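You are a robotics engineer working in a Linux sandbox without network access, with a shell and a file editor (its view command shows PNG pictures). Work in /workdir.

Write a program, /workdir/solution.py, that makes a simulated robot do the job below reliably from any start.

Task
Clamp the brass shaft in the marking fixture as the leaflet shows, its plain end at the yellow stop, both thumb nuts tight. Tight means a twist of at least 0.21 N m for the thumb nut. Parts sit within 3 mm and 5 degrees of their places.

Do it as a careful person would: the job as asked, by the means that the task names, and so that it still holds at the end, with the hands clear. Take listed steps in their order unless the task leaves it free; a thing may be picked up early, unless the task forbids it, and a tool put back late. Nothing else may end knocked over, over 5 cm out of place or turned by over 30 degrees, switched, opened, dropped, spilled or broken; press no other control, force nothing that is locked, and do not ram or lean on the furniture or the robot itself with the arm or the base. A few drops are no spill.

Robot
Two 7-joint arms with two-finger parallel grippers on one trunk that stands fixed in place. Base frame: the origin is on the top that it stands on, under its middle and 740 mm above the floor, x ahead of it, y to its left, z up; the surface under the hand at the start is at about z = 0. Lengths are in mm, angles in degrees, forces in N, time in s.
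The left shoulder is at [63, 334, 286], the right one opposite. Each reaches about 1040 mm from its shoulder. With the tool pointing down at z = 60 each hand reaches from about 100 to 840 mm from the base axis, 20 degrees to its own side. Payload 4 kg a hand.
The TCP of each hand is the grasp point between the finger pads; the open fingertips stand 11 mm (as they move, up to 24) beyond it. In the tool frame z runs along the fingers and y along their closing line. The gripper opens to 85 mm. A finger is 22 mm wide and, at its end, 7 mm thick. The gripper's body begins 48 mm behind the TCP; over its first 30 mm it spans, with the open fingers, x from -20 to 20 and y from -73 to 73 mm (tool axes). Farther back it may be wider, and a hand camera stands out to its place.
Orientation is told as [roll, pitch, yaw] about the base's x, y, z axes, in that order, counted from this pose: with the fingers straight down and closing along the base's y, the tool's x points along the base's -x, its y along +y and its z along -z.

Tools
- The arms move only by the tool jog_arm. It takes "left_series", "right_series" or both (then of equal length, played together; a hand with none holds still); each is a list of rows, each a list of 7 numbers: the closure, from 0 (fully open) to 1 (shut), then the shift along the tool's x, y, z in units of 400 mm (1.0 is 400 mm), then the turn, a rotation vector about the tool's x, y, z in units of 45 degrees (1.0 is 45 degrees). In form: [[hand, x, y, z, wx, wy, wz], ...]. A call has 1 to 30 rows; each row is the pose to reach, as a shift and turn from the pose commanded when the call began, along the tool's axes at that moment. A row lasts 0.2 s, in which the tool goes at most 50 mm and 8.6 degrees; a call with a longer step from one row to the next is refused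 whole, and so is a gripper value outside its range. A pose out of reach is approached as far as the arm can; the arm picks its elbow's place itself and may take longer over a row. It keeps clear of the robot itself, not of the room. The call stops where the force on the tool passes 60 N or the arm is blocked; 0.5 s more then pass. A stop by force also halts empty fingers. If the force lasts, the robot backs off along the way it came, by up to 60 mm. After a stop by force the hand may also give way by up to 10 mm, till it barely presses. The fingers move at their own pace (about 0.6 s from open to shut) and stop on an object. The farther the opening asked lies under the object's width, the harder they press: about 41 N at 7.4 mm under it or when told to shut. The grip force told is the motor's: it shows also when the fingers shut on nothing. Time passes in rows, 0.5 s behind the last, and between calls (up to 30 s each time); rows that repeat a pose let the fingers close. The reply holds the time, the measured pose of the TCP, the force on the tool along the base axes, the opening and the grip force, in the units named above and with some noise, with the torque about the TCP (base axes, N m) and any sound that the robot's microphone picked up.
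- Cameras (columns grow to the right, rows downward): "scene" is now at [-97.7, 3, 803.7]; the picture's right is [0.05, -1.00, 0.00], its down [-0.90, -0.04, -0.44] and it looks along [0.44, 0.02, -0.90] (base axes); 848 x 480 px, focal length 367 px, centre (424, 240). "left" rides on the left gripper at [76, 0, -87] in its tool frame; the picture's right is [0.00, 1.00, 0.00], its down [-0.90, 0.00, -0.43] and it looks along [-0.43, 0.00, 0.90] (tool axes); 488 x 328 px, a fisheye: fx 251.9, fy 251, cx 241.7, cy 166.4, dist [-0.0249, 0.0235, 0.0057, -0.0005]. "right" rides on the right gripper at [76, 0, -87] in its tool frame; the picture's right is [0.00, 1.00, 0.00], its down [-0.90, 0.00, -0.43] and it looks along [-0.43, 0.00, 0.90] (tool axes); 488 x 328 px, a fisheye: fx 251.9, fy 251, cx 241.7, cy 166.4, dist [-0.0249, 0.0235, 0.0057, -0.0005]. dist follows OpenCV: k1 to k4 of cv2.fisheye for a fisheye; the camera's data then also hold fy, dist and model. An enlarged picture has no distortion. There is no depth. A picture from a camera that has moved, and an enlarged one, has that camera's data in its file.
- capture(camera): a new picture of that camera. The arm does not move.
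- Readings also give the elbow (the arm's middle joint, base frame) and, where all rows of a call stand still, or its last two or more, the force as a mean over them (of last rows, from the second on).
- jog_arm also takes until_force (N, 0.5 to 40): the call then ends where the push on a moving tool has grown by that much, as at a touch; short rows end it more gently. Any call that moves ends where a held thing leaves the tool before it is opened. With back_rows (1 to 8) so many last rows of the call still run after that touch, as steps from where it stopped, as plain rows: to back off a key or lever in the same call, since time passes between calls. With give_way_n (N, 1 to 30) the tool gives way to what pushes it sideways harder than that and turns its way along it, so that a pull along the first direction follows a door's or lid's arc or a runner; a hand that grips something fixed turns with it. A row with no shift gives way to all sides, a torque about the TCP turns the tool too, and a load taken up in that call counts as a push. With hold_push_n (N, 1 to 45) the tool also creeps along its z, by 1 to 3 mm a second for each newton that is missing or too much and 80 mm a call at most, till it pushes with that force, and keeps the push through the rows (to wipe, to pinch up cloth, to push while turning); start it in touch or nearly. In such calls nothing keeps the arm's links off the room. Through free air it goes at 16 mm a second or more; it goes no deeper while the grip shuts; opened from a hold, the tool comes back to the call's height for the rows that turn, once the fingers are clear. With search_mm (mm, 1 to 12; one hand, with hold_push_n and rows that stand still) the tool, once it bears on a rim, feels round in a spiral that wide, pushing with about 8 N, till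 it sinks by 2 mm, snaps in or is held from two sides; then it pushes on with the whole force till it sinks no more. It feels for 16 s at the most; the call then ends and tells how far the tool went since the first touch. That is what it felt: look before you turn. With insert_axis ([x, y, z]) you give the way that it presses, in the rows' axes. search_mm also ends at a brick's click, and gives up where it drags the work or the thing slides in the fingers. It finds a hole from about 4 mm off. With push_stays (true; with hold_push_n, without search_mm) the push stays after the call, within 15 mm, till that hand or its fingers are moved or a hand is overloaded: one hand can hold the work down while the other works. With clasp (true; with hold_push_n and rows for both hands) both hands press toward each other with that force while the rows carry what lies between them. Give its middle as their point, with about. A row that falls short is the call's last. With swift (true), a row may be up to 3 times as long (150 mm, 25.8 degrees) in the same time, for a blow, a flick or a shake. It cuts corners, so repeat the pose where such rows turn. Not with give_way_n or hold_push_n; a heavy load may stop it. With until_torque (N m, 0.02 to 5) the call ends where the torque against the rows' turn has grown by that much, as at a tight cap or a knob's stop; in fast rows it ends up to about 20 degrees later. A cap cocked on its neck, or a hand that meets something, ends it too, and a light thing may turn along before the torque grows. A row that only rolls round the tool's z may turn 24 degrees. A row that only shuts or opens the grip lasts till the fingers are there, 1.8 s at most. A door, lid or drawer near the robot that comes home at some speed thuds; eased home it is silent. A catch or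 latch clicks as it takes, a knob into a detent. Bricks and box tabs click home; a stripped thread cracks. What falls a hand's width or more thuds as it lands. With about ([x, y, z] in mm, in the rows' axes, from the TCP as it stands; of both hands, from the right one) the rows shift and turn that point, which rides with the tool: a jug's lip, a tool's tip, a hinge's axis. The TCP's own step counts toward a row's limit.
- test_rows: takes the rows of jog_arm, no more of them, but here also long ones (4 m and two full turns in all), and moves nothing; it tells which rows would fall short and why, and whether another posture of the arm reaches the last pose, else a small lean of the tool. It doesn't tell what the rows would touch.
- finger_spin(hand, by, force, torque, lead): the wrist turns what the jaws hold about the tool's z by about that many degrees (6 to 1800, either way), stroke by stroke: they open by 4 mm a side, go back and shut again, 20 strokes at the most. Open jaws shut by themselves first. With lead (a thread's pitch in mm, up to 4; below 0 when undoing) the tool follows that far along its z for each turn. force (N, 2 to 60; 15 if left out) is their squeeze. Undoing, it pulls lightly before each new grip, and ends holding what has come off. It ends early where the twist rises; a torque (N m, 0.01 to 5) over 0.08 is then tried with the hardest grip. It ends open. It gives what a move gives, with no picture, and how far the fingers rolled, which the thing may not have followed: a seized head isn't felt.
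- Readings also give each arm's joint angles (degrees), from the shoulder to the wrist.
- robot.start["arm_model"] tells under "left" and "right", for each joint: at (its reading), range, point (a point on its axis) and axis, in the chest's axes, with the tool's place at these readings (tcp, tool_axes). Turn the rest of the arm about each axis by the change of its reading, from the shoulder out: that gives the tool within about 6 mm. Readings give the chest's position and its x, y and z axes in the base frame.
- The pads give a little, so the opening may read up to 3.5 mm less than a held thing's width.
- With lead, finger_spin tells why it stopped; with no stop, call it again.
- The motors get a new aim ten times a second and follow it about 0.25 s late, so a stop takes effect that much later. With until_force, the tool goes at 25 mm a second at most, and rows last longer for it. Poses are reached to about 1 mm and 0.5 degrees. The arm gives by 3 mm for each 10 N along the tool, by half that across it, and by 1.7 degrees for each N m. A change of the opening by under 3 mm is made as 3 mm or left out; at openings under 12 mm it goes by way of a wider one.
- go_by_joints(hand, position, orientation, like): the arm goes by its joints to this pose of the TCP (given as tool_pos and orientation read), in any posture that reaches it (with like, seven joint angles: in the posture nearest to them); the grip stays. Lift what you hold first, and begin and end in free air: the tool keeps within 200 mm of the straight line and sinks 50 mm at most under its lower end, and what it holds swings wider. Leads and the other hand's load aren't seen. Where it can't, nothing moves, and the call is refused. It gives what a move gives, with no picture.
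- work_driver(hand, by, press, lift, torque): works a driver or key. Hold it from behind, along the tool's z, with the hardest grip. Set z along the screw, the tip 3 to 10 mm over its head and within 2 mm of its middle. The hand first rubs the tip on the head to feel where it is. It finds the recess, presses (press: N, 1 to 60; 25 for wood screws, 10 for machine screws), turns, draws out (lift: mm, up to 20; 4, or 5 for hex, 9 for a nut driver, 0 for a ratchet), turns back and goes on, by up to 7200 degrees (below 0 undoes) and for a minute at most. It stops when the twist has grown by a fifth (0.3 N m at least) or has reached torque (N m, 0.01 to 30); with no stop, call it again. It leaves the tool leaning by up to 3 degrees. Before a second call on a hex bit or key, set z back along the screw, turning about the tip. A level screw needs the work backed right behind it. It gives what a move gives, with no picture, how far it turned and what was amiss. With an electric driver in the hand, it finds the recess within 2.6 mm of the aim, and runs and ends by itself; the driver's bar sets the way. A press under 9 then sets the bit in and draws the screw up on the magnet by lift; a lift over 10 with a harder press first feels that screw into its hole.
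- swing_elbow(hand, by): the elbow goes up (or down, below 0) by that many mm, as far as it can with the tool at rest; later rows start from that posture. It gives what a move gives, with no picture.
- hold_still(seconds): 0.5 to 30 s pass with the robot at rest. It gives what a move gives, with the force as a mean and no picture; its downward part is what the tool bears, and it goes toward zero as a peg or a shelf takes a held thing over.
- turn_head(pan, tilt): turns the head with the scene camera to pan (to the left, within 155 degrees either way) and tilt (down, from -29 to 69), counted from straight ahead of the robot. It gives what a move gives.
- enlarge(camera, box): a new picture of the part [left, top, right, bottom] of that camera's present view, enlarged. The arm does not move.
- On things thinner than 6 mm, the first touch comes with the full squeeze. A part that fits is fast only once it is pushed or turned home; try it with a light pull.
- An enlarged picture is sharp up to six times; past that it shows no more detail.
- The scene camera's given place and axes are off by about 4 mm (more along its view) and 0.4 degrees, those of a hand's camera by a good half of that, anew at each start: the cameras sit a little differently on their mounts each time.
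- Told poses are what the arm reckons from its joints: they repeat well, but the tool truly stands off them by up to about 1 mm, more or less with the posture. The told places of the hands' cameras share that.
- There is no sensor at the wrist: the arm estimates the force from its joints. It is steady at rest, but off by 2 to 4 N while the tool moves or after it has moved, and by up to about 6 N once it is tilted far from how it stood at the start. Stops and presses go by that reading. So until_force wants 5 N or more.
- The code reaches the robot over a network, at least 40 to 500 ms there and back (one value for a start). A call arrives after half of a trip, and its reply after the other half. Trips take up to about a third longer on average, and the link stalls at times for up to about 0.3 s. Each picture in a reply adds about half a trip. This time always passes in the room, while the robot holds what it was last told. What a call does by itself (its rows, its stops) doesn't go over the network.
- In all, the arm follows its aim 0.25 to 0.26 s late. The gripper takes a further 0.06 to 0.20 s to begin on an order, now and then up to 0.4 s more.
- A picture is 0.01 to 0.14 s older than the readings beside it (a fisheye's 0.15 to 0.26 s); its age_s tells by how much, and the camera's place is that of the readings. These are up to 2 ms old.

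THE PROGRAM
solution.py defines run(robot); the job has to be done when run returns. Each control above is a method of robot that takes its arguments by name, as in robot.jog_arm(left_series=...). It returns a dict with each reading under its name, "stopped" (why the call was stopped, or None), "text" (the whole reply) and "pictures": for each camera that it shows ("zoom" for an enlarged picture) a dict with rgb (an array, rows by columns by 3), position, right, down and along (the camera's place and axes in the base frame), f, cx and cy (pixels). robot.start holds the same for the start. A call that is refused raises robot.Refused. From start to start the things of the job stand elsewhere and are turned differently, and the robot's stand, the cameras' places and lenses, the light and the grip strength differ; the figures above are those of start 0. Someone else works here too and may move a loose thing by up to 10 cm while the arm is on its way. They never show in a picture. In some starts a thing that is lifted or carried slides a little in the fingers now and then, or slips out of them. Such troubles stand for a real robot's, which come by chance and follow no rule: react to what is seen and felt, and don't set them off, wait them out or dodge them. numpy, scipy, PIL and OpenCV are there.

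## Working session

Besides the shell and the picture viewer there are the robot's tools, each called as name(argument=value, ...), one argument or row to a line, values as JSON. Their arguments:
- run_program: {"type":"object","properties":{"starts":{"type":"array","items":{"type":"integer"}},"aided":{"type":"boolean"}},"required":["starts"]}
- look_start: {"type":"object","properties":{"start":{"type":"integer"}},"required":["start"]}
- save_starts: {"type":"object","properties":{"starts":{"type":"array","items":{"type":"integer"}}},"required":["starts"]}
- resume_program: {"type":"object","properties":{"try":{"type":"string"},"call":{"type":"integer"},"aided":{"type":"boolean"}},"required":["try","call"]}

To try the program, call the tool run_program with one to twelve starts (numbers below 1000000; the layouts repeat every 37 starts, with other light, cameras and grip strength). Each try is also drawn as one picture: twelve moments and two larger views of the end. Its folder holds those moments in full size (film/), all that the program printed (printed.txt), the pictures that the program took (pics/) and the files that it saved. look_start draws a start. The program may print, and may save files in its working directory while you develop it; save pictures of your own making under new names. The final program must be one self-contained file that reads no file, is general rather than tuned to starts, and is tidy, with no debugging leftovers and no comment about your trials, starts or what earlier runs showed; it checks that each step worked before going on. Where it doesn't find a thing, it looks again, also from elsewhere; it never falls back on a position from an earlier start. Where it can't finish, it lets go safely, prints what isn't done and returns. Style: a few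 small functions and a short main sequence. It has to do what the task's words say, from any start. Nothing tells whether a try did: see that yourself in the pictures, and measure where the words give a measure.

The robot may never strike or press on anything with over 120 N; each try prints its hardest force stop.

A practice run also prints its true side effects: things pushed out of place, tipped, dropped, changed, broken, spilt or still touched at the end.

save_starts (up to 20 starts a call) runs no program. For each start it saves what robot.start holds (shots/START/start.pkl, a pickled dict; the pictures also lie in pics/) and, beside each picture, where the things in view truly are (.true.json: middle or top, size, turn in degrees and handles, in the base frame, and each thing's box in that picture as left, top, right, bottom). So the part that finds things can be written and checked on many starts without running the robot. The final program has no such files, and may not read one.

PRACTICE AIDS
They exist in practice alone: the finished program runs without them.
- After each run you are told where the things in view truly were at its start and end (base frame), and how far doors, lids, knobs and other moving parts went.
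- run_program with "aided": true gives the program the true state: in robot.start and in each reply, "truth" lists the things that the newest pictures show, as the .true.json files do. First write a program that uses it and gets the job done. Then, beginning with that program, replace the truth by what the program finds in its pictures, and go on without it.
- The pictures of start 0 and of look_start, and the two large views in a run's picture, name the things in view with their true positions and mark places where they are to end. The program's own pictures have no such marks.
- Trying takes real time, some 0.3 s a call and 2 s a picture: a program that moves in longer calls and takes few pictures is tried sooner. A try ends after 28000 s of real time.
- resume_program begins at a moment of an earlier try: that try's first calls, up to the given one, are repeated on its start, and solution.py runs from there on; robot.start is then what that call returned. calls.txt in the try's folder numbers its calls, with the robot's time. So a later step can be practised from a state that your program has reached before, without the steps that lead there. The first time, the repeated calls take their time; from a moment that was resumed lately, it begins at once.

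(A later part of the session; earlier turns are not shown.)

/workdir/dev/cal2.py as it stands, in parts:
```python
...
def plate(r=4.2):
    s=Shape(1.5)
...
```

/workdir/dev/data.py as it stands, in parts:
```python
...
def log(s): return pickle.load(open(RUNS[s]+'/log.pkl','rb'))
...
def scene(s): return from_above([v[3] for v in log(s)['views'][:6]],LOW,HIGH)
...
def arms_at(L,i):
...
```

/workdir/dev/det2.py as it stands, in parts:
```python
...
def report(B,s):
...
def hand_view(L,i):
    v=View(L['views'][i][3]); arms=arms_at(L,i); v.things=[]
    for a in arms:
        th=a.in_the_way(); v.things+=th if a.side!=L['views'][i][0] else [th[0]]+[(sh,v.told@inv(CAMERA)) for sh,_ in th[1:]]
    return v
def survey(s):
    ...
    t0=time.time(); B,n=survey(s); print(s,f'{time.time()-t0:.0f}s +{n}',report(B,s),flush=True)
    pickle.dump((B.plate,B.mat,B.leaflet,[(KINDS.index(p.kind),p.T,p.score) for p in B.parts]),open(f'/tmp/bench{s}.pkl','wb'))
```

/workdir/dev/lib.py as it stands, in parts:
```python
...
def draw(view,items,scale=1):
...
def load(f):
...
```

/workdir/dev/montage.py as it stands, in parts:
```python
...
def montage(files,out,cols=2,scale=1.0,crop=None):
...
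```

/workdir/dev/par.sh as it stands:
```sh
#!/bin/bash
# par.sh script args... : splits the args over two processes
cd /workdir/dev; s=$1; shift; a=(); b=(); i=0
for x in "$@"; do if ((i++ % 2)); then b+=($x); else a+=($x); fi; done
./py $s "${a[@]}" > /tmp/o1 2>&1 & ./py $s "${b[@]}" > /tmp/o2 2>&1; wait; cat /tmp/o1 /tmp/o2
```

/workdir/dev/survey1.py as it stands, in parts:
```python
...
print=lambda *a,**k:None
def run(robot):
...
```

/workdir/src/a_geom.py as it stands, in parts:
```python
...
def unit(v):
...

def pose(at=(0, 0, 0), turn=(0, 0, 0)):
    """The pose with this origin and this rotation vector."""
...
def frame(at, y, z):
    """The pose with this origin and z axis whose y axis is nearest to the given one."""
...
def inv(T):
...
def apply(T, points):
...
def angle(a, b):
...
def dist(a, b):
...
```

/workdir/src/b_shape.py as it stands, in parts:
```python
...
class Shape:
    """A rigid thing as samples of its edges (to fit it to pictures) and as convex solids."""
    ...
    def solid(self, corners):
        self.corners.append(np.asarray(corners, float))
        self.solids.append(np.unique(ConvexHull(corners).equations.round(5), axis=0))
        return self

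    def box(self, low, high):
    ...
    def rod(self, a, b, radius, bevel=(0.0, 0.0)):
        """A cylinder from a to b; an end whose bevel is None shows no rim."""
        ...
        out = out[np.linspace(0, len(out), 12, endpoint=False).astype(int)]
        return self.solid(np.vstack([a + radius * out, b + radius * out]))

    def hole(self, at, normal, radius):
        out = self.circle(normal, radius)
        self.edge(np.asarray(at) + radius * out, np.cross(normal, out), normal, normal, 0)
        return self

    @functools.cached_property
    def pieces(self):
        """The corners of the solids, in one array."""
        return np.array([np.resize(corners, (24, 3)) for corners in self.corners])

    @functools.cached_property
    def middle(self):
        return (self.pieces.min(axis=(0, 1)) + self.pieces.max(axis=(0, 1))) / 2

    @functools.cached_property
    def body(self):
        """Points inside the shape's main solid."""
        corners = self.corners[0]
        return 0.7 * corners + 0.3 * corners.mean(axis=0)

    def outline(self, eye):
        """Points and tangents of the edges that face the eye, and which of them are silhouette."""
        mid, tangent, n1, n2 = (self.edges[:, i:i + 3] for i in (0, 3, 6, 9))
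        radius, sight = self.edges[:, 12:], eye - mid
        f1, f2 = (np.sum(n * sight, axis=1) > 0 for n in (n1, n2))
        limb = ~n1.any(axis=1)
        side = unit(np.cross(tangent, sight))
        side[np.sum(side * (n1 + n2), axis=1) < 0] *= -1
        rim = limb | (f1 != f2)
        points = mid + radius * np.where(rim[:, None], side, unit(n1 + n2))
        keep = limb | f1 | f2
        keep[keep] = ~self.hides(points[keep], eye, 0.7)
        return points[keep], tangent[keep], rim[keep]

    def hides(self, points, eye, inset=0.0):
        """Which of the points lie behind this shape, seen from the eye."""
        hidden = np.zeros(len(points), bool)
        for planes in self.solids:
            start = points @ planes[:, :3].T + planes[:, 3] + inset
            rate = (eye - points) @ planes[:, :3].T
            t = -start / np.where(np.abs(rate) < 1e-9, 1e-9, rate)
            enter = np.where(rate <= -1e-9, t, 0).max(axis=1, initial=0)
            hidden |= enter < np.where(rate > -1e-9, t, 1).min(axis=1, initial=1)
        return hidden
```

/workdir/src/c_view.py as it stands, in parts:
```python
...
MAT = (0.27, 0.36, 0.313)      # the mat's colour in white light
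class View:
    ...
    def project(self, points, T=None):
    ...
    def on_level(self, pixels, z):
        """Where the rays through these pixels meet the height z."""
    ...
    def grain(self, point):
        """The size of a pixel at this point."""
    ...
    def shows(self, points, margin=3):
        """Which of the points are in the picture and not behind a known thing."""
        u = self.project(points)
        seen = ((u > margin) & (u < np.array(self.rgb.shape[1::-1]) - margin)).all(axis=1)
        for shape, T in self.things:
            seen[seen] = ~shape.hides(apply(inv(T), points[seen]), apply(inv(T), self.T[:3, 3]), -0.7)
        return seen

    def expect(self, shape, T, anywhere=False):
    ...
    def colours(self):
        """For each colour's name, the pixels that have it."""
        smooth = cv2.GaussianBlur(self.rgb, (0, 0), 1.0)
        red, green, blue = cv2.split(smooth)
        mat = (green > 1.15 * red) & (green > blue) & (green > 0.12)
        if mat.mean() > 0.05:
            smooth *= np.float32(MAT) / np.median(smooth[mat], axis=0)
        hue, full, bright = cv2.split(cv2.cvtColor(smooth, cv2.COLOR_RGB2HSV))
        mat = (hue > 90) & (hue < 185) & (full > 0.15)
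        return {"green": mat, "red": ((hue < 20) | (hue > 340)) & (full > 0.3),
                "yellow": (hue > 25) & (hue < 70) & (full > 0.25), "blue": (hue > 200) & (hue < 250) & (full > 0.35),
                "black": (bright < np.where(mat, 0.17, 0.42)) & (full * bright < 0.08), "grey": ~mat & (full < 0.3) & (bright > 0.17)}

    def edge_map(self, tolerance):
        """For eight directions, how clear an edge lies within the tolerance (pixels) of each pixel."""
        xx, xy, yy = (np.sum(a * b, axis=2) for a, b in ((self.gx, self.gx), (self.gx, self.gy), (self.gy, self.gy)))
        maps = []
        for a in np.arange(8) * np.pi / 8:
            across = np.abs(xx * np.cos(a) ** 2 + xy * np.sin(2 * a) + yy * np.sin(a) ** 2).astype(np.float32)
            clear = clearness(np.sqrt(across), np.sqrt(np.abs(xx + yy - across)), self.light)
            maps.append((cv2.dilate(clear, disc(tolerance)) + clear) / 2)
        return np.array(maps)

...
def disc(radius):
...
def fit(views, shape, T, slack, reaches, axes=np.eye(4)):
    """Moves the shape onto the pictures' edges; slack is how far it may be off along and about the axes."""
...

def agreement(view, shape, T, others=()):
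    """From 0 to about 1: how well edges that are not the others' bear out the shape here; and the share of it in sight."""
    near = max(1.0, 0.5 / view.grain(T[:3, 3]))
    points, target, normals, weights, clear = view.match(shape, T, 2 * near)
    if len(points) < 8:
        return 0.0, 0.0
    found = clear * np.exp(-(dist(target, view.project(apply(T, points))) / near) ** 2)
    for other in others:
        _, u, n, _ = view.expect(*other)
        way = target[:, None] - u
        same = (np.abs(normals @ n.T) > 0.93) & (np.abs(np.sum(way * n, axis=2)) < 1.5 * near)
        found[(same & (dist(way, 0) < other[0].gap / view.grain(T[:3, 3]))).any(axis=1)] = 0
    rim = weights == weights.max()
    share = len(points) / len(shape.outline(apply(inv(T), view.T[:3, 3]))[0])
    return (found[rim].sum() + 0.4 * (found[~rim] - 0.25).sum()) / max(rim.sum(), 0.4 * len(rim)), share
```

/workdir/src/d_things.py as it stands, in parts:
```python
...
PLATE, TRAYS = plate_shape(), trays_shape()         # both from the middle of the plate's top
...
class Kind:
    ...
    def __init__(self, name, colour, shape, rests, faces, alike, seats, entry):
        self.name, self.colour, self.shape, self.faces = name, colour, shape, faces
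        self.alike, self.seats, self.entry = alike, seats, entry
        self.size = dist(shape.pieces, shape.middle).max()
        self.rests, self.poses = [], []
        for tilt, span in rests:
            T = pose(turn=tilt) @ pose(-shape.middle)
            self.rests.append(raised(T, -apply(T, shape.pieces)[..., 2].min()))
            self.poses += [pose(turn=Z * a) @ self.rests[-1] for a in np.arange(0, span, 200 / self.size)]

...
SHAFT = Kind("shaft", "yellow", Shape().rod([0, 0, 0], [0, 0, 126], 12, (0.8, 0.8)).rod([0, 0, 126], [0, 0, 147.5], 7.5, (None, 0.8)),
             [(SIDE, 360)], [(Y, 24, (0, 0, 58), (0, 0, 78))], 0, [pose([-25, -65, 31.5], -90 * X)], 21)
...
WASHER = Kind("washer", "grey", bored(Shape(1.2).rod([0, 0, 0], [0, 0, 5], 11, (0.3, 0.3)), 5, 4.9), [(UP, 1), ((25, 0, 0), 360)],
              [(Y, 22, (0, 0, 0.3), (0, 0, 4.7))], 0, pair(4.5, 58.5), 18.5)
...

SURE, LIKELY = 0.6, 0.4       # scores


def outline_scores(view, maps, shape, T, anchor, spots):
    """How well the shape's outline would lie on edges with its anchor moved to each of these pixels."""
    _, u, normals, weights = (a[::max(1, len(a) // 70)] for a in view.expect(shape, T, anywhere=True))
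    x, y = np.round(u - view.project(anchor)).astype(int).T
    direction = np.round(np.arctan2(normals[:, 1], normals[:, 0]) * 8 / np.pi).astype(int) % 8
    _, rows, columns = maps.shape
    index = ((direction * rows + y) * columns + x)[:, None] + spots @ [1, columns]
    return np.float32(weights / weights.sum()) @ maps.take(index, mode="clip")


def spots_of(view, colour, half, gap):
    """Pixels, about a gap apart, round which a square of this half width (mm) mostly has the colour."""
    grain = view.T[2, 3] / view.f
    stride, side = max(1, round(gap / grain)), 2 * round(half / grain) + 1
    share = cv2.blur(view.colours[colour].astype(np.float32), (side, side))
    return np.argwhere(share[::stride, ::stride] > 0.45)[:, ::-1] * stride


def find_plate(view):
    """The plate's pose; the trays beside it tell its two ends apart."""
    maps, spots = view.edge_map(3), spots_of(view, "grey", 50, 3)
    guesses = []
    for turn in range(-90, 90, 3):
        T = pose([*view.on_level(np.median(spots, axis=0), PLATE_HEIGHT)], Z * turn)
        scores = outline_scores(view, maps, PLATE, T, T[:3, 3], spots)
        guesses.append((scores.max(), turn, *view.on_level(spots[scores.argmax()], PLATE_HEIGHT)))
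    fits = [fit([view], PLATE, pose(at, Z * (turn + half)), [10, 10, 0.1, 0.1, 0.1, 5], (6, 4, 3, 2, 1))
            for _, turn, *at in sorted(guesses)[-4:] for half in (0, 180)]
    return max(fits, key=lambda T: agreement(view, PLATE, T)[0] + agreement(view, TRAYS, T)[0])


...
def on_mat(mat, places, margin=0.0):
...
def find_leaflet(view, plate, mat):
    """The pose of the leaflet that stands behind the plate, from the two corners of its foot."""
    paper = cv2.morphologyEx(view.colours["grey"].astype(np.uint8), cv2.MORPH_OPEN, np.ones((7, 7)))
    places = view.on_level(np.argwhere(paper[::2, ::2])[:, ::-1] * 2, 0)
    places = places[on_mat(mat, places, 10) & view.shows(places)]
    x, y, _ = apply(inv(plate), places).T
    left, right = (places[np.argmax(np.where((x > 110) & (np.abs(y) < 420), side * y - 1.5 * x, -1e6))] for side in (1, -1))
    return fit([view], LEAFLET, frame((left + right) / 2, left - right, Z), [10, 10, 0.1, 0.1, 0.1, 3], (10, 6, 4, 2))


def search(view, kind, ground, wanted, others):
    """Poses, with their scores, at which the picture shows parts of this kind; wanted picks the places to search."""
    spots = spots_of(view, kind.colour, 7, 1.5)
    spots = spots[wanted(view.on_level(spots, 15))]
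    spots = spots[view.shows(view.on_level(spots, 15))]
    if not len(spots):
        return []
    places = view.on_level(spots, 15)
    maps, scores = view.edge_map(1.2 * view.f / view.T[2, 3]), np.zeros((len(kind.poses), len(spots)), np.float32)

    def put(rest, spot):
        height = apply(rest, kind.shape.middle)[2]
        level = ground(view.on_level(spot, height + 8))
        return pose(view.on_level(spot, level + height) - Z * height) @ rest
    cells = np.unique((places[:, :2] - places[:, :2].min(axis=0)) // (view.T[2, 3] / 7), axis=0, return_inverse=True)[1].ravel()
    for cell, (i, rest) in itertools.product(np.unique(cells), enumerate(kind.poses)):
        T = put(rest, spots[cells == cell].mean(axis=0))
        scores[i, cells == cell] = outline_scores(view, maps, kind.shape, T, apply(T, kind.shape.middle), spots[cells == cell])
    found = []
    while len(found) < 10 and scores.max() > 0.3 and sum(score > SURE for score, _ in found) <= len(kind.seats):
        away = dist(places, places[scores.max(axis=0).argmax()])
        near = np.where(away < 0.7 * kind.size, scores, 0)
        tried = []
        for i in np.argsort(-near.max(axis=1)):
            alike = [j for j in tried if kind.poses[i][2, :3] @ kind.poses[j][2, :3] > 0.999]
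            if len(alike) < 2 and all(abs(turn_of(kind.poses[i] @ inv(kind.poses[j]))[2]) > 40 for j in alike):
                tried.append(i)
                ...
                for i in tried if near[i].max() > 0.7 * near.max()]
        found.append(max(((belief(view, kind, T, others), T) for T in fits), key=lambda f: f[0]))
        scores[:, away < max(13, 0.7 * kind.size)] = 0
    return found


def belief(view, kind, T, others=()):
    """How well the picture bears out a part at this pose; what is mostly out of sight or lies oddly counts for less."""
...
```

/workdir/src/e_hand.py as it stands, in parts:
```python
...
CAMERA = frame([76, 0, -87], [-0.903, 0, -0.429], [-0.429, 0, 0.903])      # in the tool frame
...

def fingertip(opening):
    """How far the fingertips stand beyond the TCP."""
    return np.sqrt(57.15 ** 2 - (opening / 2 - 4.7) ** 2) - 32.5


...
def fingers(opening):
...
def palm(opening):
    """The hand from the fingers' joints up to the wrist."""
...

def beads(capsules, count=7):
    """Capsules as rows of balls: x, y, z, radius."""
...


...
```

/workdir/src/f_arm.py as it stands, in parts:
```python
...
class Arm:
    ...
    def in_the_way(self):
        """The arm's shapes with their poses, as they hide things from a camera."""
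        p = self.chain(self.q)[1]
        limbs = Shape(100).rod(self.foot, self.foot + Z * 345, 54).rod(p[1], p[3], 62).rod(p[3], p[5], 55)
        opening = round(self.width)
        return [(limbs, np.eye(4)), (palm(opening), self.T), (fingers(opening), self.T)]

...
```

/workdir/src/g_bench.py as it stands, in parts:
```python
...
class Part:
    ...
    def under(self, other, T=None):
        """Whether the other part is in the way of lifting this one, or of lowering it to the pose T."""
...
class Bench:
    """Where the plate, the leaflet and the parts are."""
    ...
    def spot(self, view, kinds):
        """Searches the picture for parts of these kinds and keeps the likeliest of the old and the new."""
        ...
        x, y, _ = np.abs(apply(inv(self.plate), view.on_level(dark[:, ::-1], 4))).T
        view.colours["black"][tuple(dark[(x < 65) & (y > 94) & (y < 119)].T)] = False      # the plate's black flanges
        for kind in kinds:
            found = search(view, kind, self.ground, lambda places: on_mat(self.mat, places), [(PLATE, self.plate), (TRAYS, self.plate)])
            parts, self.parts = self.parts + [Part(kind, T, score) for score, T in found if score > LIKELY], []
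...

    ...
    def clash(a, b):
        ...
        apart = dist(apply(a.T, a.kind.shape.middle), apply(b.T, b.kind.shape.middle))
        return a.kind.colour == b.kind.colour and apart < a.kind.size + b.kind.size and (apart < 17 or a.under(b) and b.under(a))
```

View /tmp/c1.png

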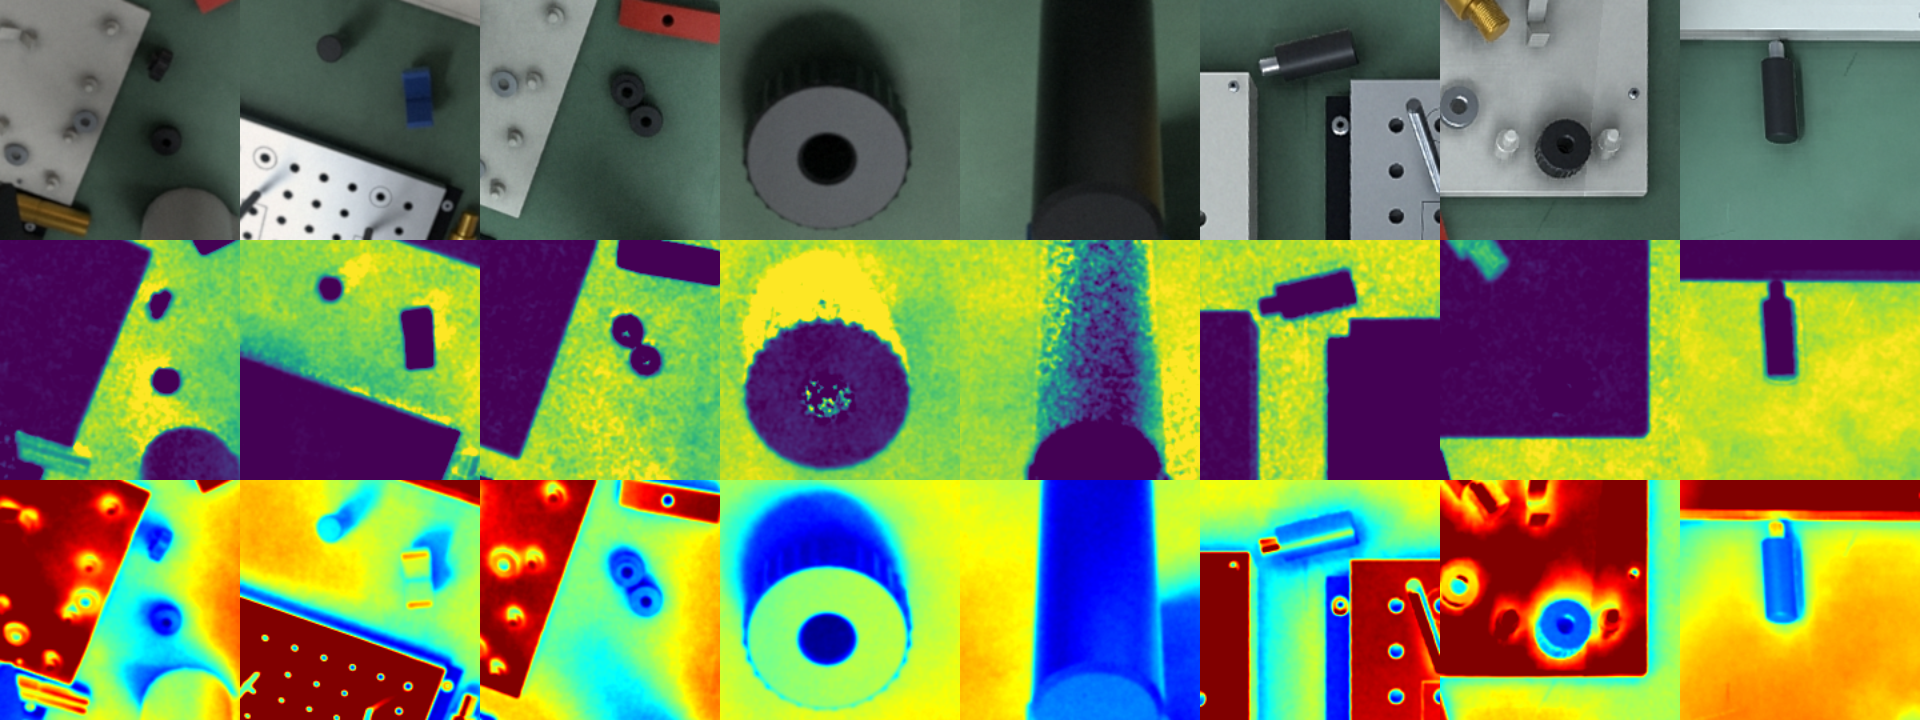

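```bash
cd /workdir && python3 - <<'E'
s=open('src/b_shape.py').read()
a=s.index('    def hides(')
s=s[:a]+'''    def hides(self, points, eye, inset=0.0):
        """Which of the points lie behind this shape, made smaller by inset, as seen from the eye."""
        start = self.planes @ np.float32(np.vstack([points.T, np.ones(len(points))])) + np.float32(inset)
        rate = (self.planes @ np.float32([*eye, 1]) + np.float32(inset + 1e-4))[..., None] - start
        t = -start / np.where(rate == 0, np.float32(1e-6), rate)
        enter, leave = np.where(rate < 0, t, 0).max(axis=0), np.where(rate < 0, 1, t).min(axis=0)
        return (np.maximum(enter, 0) < np.minimum(leave, 1)).any(axis=0)


'''
a=s.index('    @functools.cached_property\n    def body'); b=s.index('    def outline(')
s=s[:a]+'''    @functools.cached_property
    def size(self):
        return dist(self.pieces, self.middle).max()

    @functools.cached_property
    def planes(self):
        """The planes that bound the solids, in one array."""
        return np.float32(np.stack([np.resize(planes, (max(map(len, self.solids)), 4)) for planes in self.solids], axis=1))

'''+s[b:]
s=s.replace("np.unique(ConvexHull(corners).equations.round(5), axis=0)","np.unique(ConvexHull(corners).equations.round(4), axis=0)")
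open('src/b_shape.py','w').write(s)

s=open('src/c_view.py').read()
s=s.replace('''        for shape, T in self.things:
            seen[seen] = ~shape.hides(apply(inv(T), points[seen]), apply(inv(T), self.T[:3, 3]), -0.7)
        return seen
''','''        eye, middle = self.T[:3, 3], points.mean(axis=0)
        sight, spread = unit(middle - eye), dist(points, middle).max()
        for shape, T in self.things:
            way = apply(T, shape.middle) - eye
            if way @ way - (way @ sight) ** 2 < (shape.size + spread) ** 2:
                seen[seen] = ~shape.hides(apply(inv(T), points[seen]), apply(inv(T), eye), -0.7)
        return seen
''')
a=s.index('        """For each colour'); b=s.index('    def edge_map')
s=s[:a]+'''        """For each colour's name, which pixels have it (1) and which may have it (0.5)."""
        smooth = cv2.GaussianBlur(self.rgb, (0, 0), 1.0)
        red, green, blue = cv2.split(smooth)
        mat = (green > 1.15 * red) & (green > blue) & (green > 0.12)
        if mat.mean() > 0.05:
            smooth *= np.float32(MAT) / np.median(smooth[::3, ::3][mat[::3, ::3]], axis=0)
        hue, full, bright = cv2.split(cv2.cvtColor(smooth, cv2.COLOR_RGB2HSV))
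        mat = (hue > 90) & (hue < 185) & (full > 0.15)
        plain = ~mat & (full * bright < 0.08)
        masks = {"green": mat, "red": ((hue < 20) | (hue > 340)) & (full > 0.3),
                 "yellow": (hue > 25) & (hue < 70) & (full > 0.25), "blue": (hue > 200) & (hue < 250) & (full > 0.35),
                 "black": 0.5 * (plain & (bright < 0.33)) + 0.5 * (plain & (bright < 0.45) | mat & (bright < 0.18)),
                 "grey": 0.5 * (~mat & (full < 0.3) & (bright > 0.17))}
        return {name: np.float32(mask) for name, mask in masks.items()}

    def filling(self, shape, T, colour):
        """The share of the shape's silhouette that may have this colour, and the share of a band round it that has it."""
        eye, grid = apply(inv(T), self.T[:3, 3]), np.linspace(-1, 1, 41) * (shape.size + 4)
        facing = frame(shape.middle, [0.3, 0.9, 0.1], shape.middle - eye)
        points = apply(facing, np.stack(np.meshgrid(grid, grid, 0), axis=-1).reshape(-1, 3))
        inner, near, band = (shape.hides(2 * points - eye, eye, inset) for inset in (1.0, -1.2, -4.5))
        seen = self.shows(apply(T, points + (eye - points) * shape.size / dist(eye, shape.middle)))
        inside, outside = (self.colours[colour][tuple(self.project(apply(T, points[which & seen])).round().astype(int).T[::-1])]
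                           for which in (inner, band & ~near))
        return np.sum(inside > 0) / (len(inside) + 0.1), np.sum(outside == 1) / (len(outside) + 0.1)

    @functools.cache
'''+s[b:]
s=s.replace("    @functools.cache\n    def edge_map","    def edge_map")
s=s.replace('''    def edge_map(self, tolerance):
        """For eight directions, how clear an edge lies within the tolerance (pixels) of each pixel."""
''','''    @functools.cached_property
    def edge_maps(self):
        """For eight directions, how clear an edge lies at or near each pixel."""
''').replace("disc(tolerance)","disc(max(1, 1.3 * self.f / self.T[2, 3]))")
s=s.replace('''def agreement(view, shape, T, others=()):
    """From 0 to about 1: how well edges that are not the others' bear out the shape here; and the share of it in sight."""''','''def agreement(view, shape, T):
    """From 0 to about 1: how well the picture's edges bear out the shape here; and the share of it in sight."""''')
a=s.index('    for other in others:'); b=s.index('    rim = weights ==')
s=s[:a]+s[b:]
open('src/c_view.py','w').write(s)

s=open('src/d_things.py').read()
s=s.replace("view.edge_map(3), spots_of","view.edge_maps, spots_of")
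s=s.replace("maps, spots = view.edge_maps, spots_of(view, \"grey\", 50, 3)","spots = spots_of(view, \"grey\", 50, 2)").replace("range(-90, 90, 3)","range(-90, 90, 2)")
s=s.replace("outline_scores(view, maps,","outline_scores(view,").replace("maps.shape","view.edge_maps.shape").replace("@ maps.take","@ view.edge_maps.take")
s=s.replace("share = cv2.blur(view.colours[colour].astype(np.float32), (side, side))","share = cv2.blur(np.ceil(view.colours[colour]), (side, side))")
s=s.replace('view.colours["grey"].astype(np.uint8)','np.uint8(view.colours["grey"] > 0)')
s=s.replace("maps, scores = view.edge_map(1.2 * view.f / view.T[2, 3]), np.zeros","scores = np.zeros")
s=s.replace("wanted, others):","wanted):").replace("kind, T, others), T)","kind, T), T)")
s=s.replace("        self.size = dist(shape.pieces, shape.middle).max()\n","").replace("200 / self.size","200 / shape.size").replace("kind.size","kind.shape.size")
a=s.index('def belief(')
s=s[:a]+'''def belief(view, kind, T):
    """How well the picture bears out a part at this pose; what is mostly out of sight or lies oddly counts for less."""
    edges, share = agreement(view, kind.shape, T)
    inside, outside = view.filling(kind.shape, T, kind.colour)
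    score = edges * min(1, inside / 0.8) if kind is WASHER else (0.35 + 0.65 * edges) * min(1, inside / 0.9) ** 2 * (1 - outside) ** 2
    return score * min(1, share / 0.6) * (1 if abs(T[2, 2]) > 0.98 or kind is SHAFT else 0.92)


'''
open('src/d_things.py','w').write(s)
s=open('src/g_bench.py').read()
s=s.replace("a.kind.size + b.kind.size","a.kind.shape.size + b.kind.shape.size")
s=s.replace("lambda places: on_mat(self.mat, places), [(PLATE, self.plate), (TRAYS, self.plate)])","wanted)")
s=s.replace('''        for kind in kinds:
            found''','''
        def wanted(places):
            return on_mat(self.mat, places, 10) & (dist(places, view.T[:3, 3]) < 1.4 * view.f)
        for kind in kinds:
            found''')
s=s.replace('[(x < 65) & (y > 94) & (y < 119)].T)] = False','[(x < 65) & (y > 94) & (y < 119)].T)] = 0')
open('src/g_bench.py','w').write(s)
s=open('src/e_hand.py').read()
a=s.index('@functools.cache\ndef hand_skin'); b=s.index('def beads')
s=s[:a]+s[b:]
open('src/e_hand.py','w').write(s)
E
cd dev; ./py - <<'E' 2>&1 | cut -c1-150 | grep -v '^$' | head -32
from det2 import *
import cProfile,pstats
cProfile.run('B,n=survey(21)','/tmp/prof')
print(report(B,21))
pstats.Stats('/tmp/prof').sort_stats('cumtime').print_stats(22)
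E
```

```text
<string>:207: RuntimeWarning: Mean of empty slice.
numpy/_core/_methods.py:136: RuntimeWarning: invalid va
  ret = um.true_divide(
Traceback (most recent call last):
  File "<stdin>", line 3, in <module>
  File "<string>", line 1, in <module>
  File "/workdir/dev/det2.py", line 28, in survey
    for i in (6,7): B.spot(hand_view(L,i),KINDS)
                    ~~~~~~^^^^^^^^^^^^^^^^^^^^^^
  File "<string>", line 782, in spot
  File "<string>", line 489, in search
  File "<string>", line 208, in shows
ValueError: zero-size array to reduction operation maximum which has no identity
```

```bash
cd /workdir && python3 - <<'E'
s=open('src/c_view.py').read()
s=s.replace('''        eye, middle = self.T[:3, 3], points.mean(axis=0)
        sight, spread = unit(middle - eye), dist(points, middle).max()
''','''        eye, middle = self.T[:3, 3], points.sum(axis=0) / max(1, len(points))
        sight, spread = unit(middle - eye), dist(points, middle).max(initial=0)
''')
open('src/c_view.py','w').write(s)
E
cd dev; ./py - <<'E' 2>&1 | cut -c1-150 | grep -v '^$' | head -32
from det2 import *
import cProfile,pstats
cProfile.run('B,n=survey(21)','/tmp/prof')
print(report(B,21))
pstats.Stats('/tmp/prof').sort_stats('cumtime').print_stats(22)
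E
```

```text
post 0.43; nut 0.87[T2/180] 0.69[15mm]
Sun Dec 27 10:42:41 2026    /tmp/prof
         7591129 function calls (7587012 primitive calls) in 30.261 seconds
   Ordered by: cumulative time
   List reduced from 343 to 22 due to restriction <22>
   ncalls  tottime  percall  cumtime  percall filename:lineno(function)
        1    0.000    0.000   30.261   30.261 {built-in method builtins.exec}
        1    0.004    0.004   30.261   30.261 <string>:1(<module>)
        1    0.001    0.001   30.258   30.258 /workdir/dev/det2.py:21(survey)
        5    0.005    0.001   23.047    4.609 <string>:772(spot)
       24    0.900    0.038   22.954    0.956 <string>:485(search)
    15352    0.484    0.000   10.112    0.001 <string>:215(expect)
     9956    1.563    0.000    9.961    0.001 <string>:433(outline_scores)
      675    0.459    0.001    9.039    0.013 <string>:307(fit)
    39361    6.756    0.000    8.155    0.000 <string>:163(hides)
     6086    0.661    0.000    7.898    0.001 <string>:203(shows)
     5381    0.625    0.000    7.333    0.001 <string>:263(match)
        1    0.000    0.000    5.695    5.695 <string>:753(__init__)
    16032    1.153    0.000    5.399    0.000 <string>:149(outline)
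        1    0.013    0.013    4.508    4.508 <string>:451(find_plate)
83787/79694    0.041    0.000    3.987    0.000 {built-in method builtins.max}
      814    0.002    0.000    3.863    0.005 <string>:514(<genexpr>)
      664    0.010    0.000    3.861    0.006 <string>:519(belief)
     9961    2.919    0.000    2.919    0.000 {method 'take' of 'numpy.ndarray' objects}
      664    0.060    0.000    2.650    0.004 <string>:241(filling)
   456800    2.443    0.000    2.443    0.000 {method 'reduce' of 'numpy.ufunc' objects}
        2    0.006    0.003    1.885    0.942 <string>:475(find_leaflet)
    81661    0.732    0.000    1.752    0.000 <string>:189(project)
```

```bash
cd /workdir; time dev/par.sh det2.py 0 1 2 4 5 7 9 11 13 14 15 16 20 21 23 24 25 26 27 29 30 33 34 35
```

```text
0 26s +0 nut FALSE0.86[ 17 351] MISS[ 317 -190]
2 26s +0 nut 0.83[T2/180]
5 26s +2 shaft 0.83[6mm]; strap 0.58
9 24s +2 washer 0.72[12mm] 0.57
13 23s +2 washer 0.73[12mm]; nut FALSE0.64[ 255 -384] FALSE0.57[ 308 -402] MISS[ 212 -443] MISS[ 239 -513]
15 18s +0 washer 0.72[11mm]
20 30s +2 post 0.46; washer 0.71[11mm]
23 26s +2 post FALSE0.66[ 74 -38] MISS[ 325 -314]; nut FALSE0.57[ 343 -326] MISS[ 294 -590]
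25 23s +2 post FALSE0.43[383 -21] MISS[ 293 -280]; shaft 0.76[7mm]
27 19s +0 nut FALSE0.86[ 18 352] MISS[ 284 -195]
30 18s +0 shaft FALSE0.64[ 362 -191] MISS[ 380 -190]; strap 0.92[T174/0]
34 24s +2 post 0.56; nut FALSE0.65[ 210 -305] MISS[ 162 -394]
1 32s +2 post 0.76[8mm][T179/0]; shaft 0.69[8mm]; washer 0.71[T1/27]; nut FALSE0.70[ 258 -452] 0.59 MISS[ 222 -549]
4 22s +0 block 0.85[9mm]
7 23s +0 nut FALSE0.62[ 257 -454] MISS[ 242 -588]
11 22s +2 post 0.57; shaft 0.83[6mm]
14 22s +0 washer 0.67[12mm]; nut 0.78[6mm]
16 18s +0 
21 27s +2 post 0.43; nut 0.87[T2/180] 0.69[15mm]
24 27s +2 nut 0.60
26 23s +2 strap 0.79[T177/0]; washer 0.57; nut FALSE0.69[ 214 -401] MISS[ 186 -495]
29 23s +2 shaft 0.80[6mm]; nut 0.53[T2/180]
33 16s +0 block 0.86[7mm]
35 20s +0 washer 0.85[T25/0]; nut FALSE0.88[ 18 352] 0.85[T2/180] MISS[  66 -192]
real	4m43.353s
user	8m48.686s
sys	0m22.227s
```

```bash
cd /workdir/dev; cat > dbg.py <<'E'
from det2 import *
def bench(s):
    B=Bench.__new__(Bench); B.plate,B.mat,B.leaflet,ps=pickle.load(open(f'/tmp/bench{s}.pkl','rb')); B.parts=[Part(KINDS[k],T,sc) for k,T,sc in ps]; return B
def view(s,i,B):
    L=log(s)
    if i: v=hand_view(L,i)
    else:
        v=scene(s); v.things=[t for a in arms_at(L,0) for t in a.in_the_way()]
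        S=Shape(); S.edges=np.vstack([PLATE.edges[::2],TRAYS.edges]); S.corners=PLATE.corners+TRAYS.corners; S.solids=PLATE.solids+TRAYS.solids
        P=fit([v],S,B.plate,[10,10,8,.4,.4,1],(8,6,4,3,2,1,1)); v.T=B.plate@inv(P)@v.T
    B.spot(v,[]); return v
def show(s,i,k,at,r=25):
    B=bench(s); v=view(s,i,B); at=np.array([*at,12.]); f=search(v,k,B.ground,lambda p:dist(p[:,:2],at[:2])<r)
    sc,T=max(f,key=lambda f:f[0]) if f else (0,None)
    u=v.project(at).round().astype(int)*3; h=int(3*(k.shape.size+22)/v.grain(at)); im=draw(v,[(k.shape,T)] if f else [],3)
    c=cv2.resize(im[max(0,u[1]-h):u[1]+h,max(0,u[0]-h):u[0]+h],(380,380))
    t=f'{s}/{i} {k.name[-5:]} {sc:.2f}'+(f' e{agreement(v,k.shape,T)[0]:.2f} i%.2f o%.2f T{angle(T[:3,2],Z):.0f}'%v.filling(k.shape,T,k.colour) if f else '')
    cv2.putText(c,t,(3,15),0,.5,(0,255,255),1); return c
E
./py - <<'E'
from dbg import *
ims=[show(*a) for a in [(21,0,POST,(161,192)),(11,0,POST,(385,221)),(25,0,POST,(298,-285)),(23,0,POST,(330,-318)),(34,0,POST,(305,-175)),(20,0,POST,(64,187)),(20,0,POST,(52,84)),(30,0,SHAFT,(380,-190),60),(13,0,NUT,(255,-384)),(13,7,NUT,(255,-384)),(13,7,NUT,(212,-443)),(13,7,NUT,(239,-513)),(1,7,NUT,(222,-549)),(23,7,NUT,(294,-590)),(26,7,NUT,(186,-495)),(26,7,NUT,(214,-401)),(2,0,NUT,(141,-307)),(34,7,NUT,(162,-394)),(7,7,NUT,(242,-588)),(5,0,STRAP,(108,-487),50)]]
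montage(ims,'/tmp/c1.png',5)
E
```

```text
(no output)
```

View /tmp/c1.png

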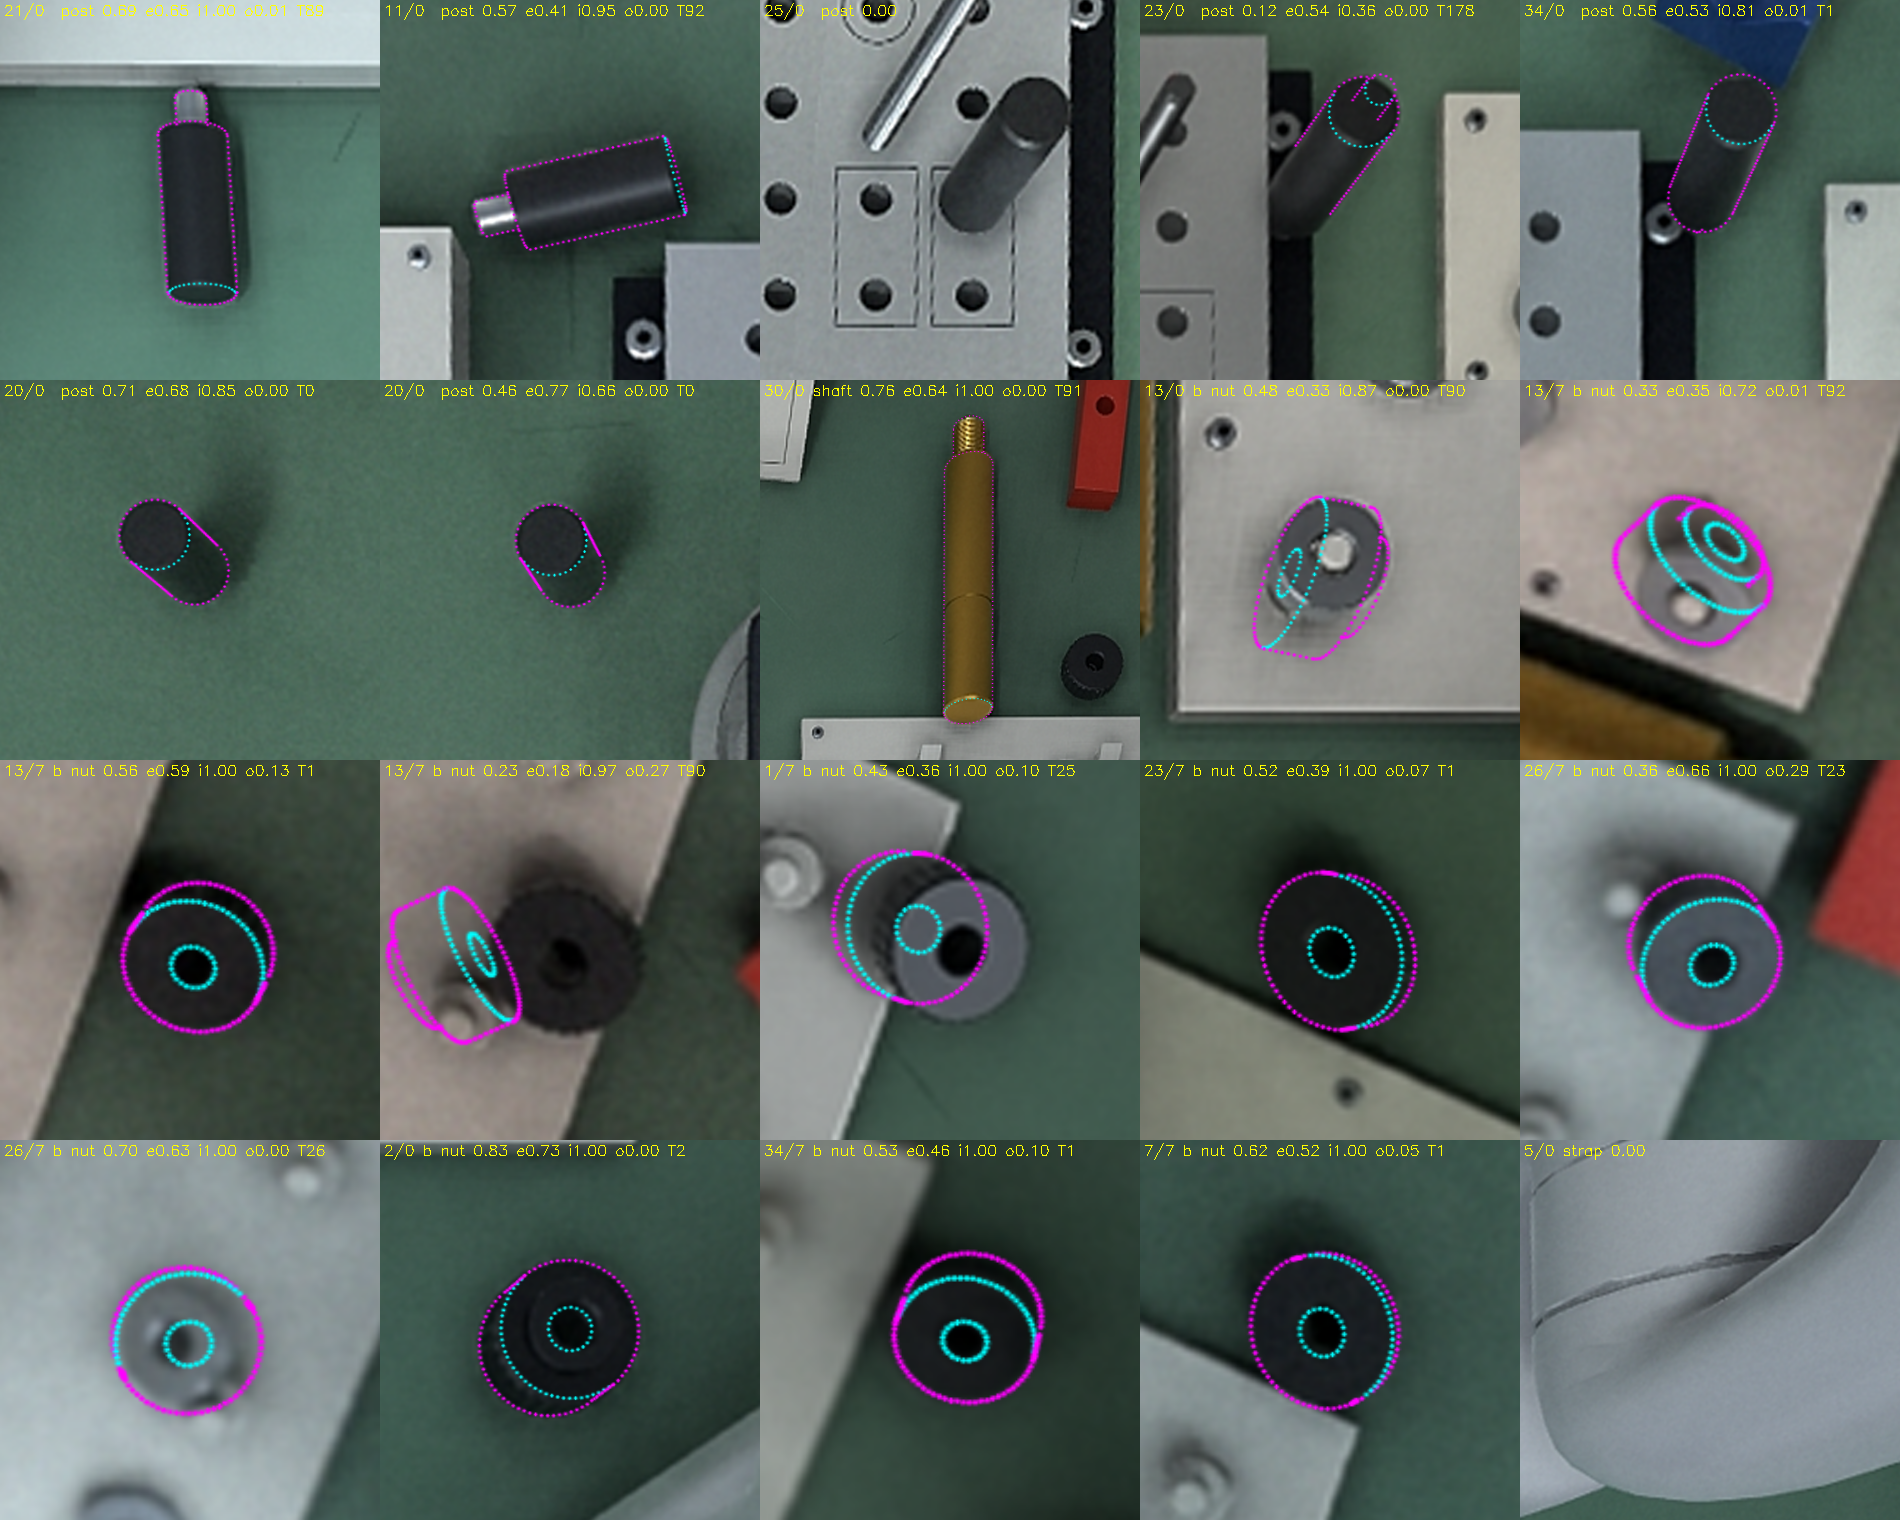

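```bash
cd /workdir/dev; ./py - <<'E'
from dbg import *
R={}
for s in RUNS:
    B=bench(s); tr=truth(s)
    for i in (0,7,10):
        v=view(s,i,B)
        sm=cv2.GaussianBlur(v.rgb,(0,0),1.0); r,g,b=cv2.split(sm); mat=(g>1.15*r)&(g>b)&(g>0.12)
        br=(sm*np.float32(MAT)/np.median(sm[mat],axis=0)).max(2)
        for t in tr:
            n=t['name'].split()[-1]
            if n not in('nut','post','washer'): continue
            c=np.array(t['centre'],float); rad={'nut':12,'post':7,'washer':12}[n]
            a=np.array([[x,y,0] for x in range(-12,13) for y in range(-12,13) if x*x+y*y<rad*rad])+c+[0,0,3]
            if not v.shows(a).all() or v.grain(c)>1.4: continue
            x,y=v.project(a).round().astype(int).T
            R.setdefault((n,i>0),[]).append(np.percentile(br[y,x],[3,10,30,50,80]))
for k,a in sorted(R.items()):
    print(k,len(a)); print(np.percentile(a,[0,10,50,90,100],axis=0).T.round(2))
E
```

```text
('nut', False) 23
[[0.02 0.03 0.04 0.06 0.09]
 [0.05 0.06 0.07 0.09 0.11]
 [0.09 0.1  0.12 0.14 0.14]
 [0.1  0.1  0.12 0.14 0.15]
 [0.1  0.11 0.13 0.18 0.47]]
('nut', True) 61
[[0.01 0.02 0.03 0.06 0.08]
 [0.04 0.05 0.07 0.11 0.18]
 [0.07 0.1  0.12 0.21 0.33]
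 [0.08 0.11 0.13 0.26 0.37]
 [0.09 0.11 0.16 0.28 0.38]]
('post', False) 46
[[0.06 0.07 0.13 0.14 0.15]
 [0.06 0.07 0.13 0.15 0.17]
 [0.07 0.08 0.14 0.16 0.19]
 [0.07 0.08 0.15 0.18 0.21]
 [0.09 0.1  0.17 0.26 0.38]]
('post', True) 20
[[0.07 0.07 0.09 0.14 0.18]
 [0.07 0.08 0.1  0.15 0.19]
 [0.07 0.08 0.11 0.16 0.2 ]
 [0.07 0.08 0.12 0.18 0.22]
 [0.08 0.09 0.15 0.23 0.27]]
('washer', False) 48
[[0.18 0.2  0.29 0.32 0.36]
 [0.22 0.27 0.32 0.35 0.37]
 [0.28 0.3  0.35 0.38 0.51]
 [0.3  0.32 0.37 0.41 0.57]
 [0.33 0.38 0.43 0.56 0.66]]
('washer', True) 69
[[0.11 0.19 0.27 0.35 0.53]
 [0.17 0.25 0.33 0.47 0.66]
 [0.25 0.31 0.42 0.69 0.8 ]
 [0.27 0.32 0.45 0.83 0.9 ]
 [0.32 0.38 0.51 0.94 1.04]]
```

```bash
cd /workdir && python3 - <<'E'
s=open('src/c_view.py').read()
a=s.index('        plain = ~mat'); b=s.index('        return {name: np.float32')
s=s[:a]+'''        black = (bright < np.where(mat, 0.21, 0.45)) & (full * bright < 0.08)
        masks = {"green": mat, "red": ((hue < 20) | (hue > 340)) & (full > 0.3) & (bright > 0.12),
                 "yellow": (hue > 25) & (hue < 70) & (full > 0.25), "blue": (hue > 200) & (hue < 250) & (full > 0.35),
                 "black": black * np.where(bright < np.where(mat, 0.11, 0.2), 1, 0.5), "grey": ~mat & (full < 0.3) & (bright > 0.17)}
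'''+s[b:]
s=s.replace('''"""The share of the shape's silhouette that may have this colour, and the share of a band round it that has it."""''','''"""The shares of the shape's silhouette that may have and that has this colour, and of a band round it that has it."""''')
s=s.replace("return np.sum(inside > 0) / (len(inside) + 0.1), np.sum(outside == 1) / (len(outside) + 0.1)","return [np.sum(which) / (len(which) + 0.1) for which in (inside > 0, inside == 1, outside == 1)]")
open('src/c_view.py','w').write(s)
s=open('src/d_things.py').read()
s=s.replace('''    share = cv2.blur(np.ceil(view.colours[colour]), (side, side))
    return np.argwhere(share[::stride, ::stride] > 0.45)[:, ::-1] * stride''','''    maybe, sure = (cv2.blur(f(view.colours[colour]), (side, side))[::stride, ::stride] for f in (np.ceil, np.floor))
    return np.argwhere((maybe > 0.5) & (sure > 0.1))[:, ::-1] * stride''')
s=s.replace("spots = spots[view.shows(view.on_level(spots, 15))]","spots = spots[view.shows(view.on_level(spots, 22))]")
a=s.index('    inside, outside = view.filling')
s=s[:a]+'''    maybe, sure, beyond = view.filling(kind.shape, T, kind.colour)
    filled = min(1, maybe / 0.85) ** 2 * min(1, sure / 0.2)
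    score = edges * filled if kind is WASHER else (0.3 + 0.7 * edges) * filled * (1 - beyond)
    return score * min(1, share / 0.6) * (1 if T[2, 2] > 0.98 or kind is SHAFT else 0.94)


'''
s=s.replace("SURE, LIKELY = 0.6, 0.4 ","SURE, LIKELY = 0.6, 0.38")
open('src/d_things.py','w').write(s)
s=open('src/g_bench.py').read()
s=s.replace('[(x < 65) & (y > 94) & (y < 119)].T)] = 0','[(x < 66) & (y > 94) & (y < 121)].T)] = 0.5')
s=s.replace("return a.kind.colour == b.kind.colour and apart < a.kind.shape.size + b.kind.shape.size and (apart < 17 or a.under(b) and b.under(a))",
"return apart < 12 or a.kind.colour == b.kind.colour and apart < a.kind.shape.size + b.kind.shape.size and a.under(b) and b.under(a)")
open('src/g_bench.py','w').write(s)
s=open('src/f_arm.py').read()
s=s.replace("limbs = Shape(100).rod(self.foot, self.foot + Z * 345, 54).rod(p[1], p[3], 62).rod(p[3], p[5], 55)","limbs = Shape(100).rod(p[1], p[3], 62).rod(p[3], p[5], 55)")
s=s.replace("return [(limbs, np.eye(4)), (palm(opening), self.T), (fingers(opening), self.T)]","return [(STAND, pose(self.foot)), (limbs, np.eye(4)), (palm(opening), self.T), (fingers(opening), self.T)]")
open('src/f_arm.py','w').write(s)
s=open('src/e_hand.py').read()
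s=s.replace("\n\ndef fingertip","STAND = Shape(20).rod([0, 0, 0], [0, 0, 345], 53).box([-64, -42, 0], [0, 42, 85])\n\n\ndef fingertip",1)
open('src/e_hand.py','w').write(s)
s=open('dev/det2.py').read()
s=s.replace("[th[0]]+[(sh,v.told@inv(CAMERA)) for sh,_ in th[1:]]","th[:2]+[(sh,v.told@inv(CAMERA)) for sh,_ in th[2:]]")
open('dev/det2.py','w').write(s)
s=open('dev/dbg.py').read()
s=s.replace("i%.2f o%.2f","%.2f %.2f %.2f").replace("%v.filling(k.shape,T,k.colour)","%tuple(v.filling(k.shape,T,k.colour))")
open('dev/dbg.py','w').write(s)
E
head -8 src/e_hand.py; time dev/par.sh det2.py 0 1 2 4 5 7 9 11 13 14 15 16 20 21 23 24 25 26 27 29 30 33 34 35
```

```text
# ---------------------------------------------------------------- the robot's shape

CAMERA = frame([76, 0, -87], [-0.903, 0, -0.429], [-0.429, 0, 0.903])      # in the tool frame
TRUNK = Shape(20).rod([0, 0, 0], [0, 0, 65], 53).box([-40, -29, 0], [74, 29, 122]).solid(
    [(x + dx, y, z) for x, z in ((5, 122), (-70, 480)) for dx in (-30, 18) for y in (-20, 20)])
STAND = Shape(20).rod([0, 0, 0], [0, 0, 345], 53).box([-64, -42, 0], [0, 42, 85])


0 16s +0 
2 18s +0 washer 0.88[T25/0]; nut 0.82[T2/180]
5 24s +0 shaft 0.82[6mm]
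9 32s +0 washer 0.72[12mm] FALSE0.64[ 340 -155] MISS[ 261 -450]
13 24s +2 washer 0.73[12mm]; nut FALSE0.59[ 206 -543] MISS[ 239 -513]
15 17s +0 washer 0.72[11mm]
20 15s +0 washer 0.71[11mm]
23 20s +2 nut FALSE0.58[ 385 -446] MISS[ 294 -590]
25 26s +0 post 0.82[10mm]; shaft 0.74[7mm]
27 20s +0 
30 26s +0 shaft FALSE0.66[ 362 -191] MISS[ 380 -190]
34 31s +2 nut 0.53
1 23s +2 shaft 0.69[8mm]; washer 0.71[T1/27]; nut 0.54
4 23s +0 block 0.84[9mm]
7 25s +0 
11 22s +2 post 0.55; shaft 0.81[6mm]; washer FALSE0.68[340 145] MISS[269 -79]
14 24s +0 washer 0.68[7mm][T21/0]; nut 0.77[6mm]
16 20s +2 nut 0.54
21 15s +0 washer FALSE0.60[ 290 -105] MISS[ 197 -245]; nut 0.86[T2/180] 0.70[15mm]
24 22s +2 nut 0.59 0.53
26 24s +1 washer FALSE0.65[ 294 -204] MISS[ 216 -396]
29 23s +2 shaft 0.78[6mm]; nut FALSE0.51[ 179 -139] MISS[ 180 -516]
33 26s +0 block 0.87[7mm]
35 23s +2 post FALSE0.53[253 240] MISS[ 19 262]; washer 0.87[T25/0]; nut 0.84[T2/180]
real	4m31.448s
user	8m34.111s
sys	0m20.313s
```

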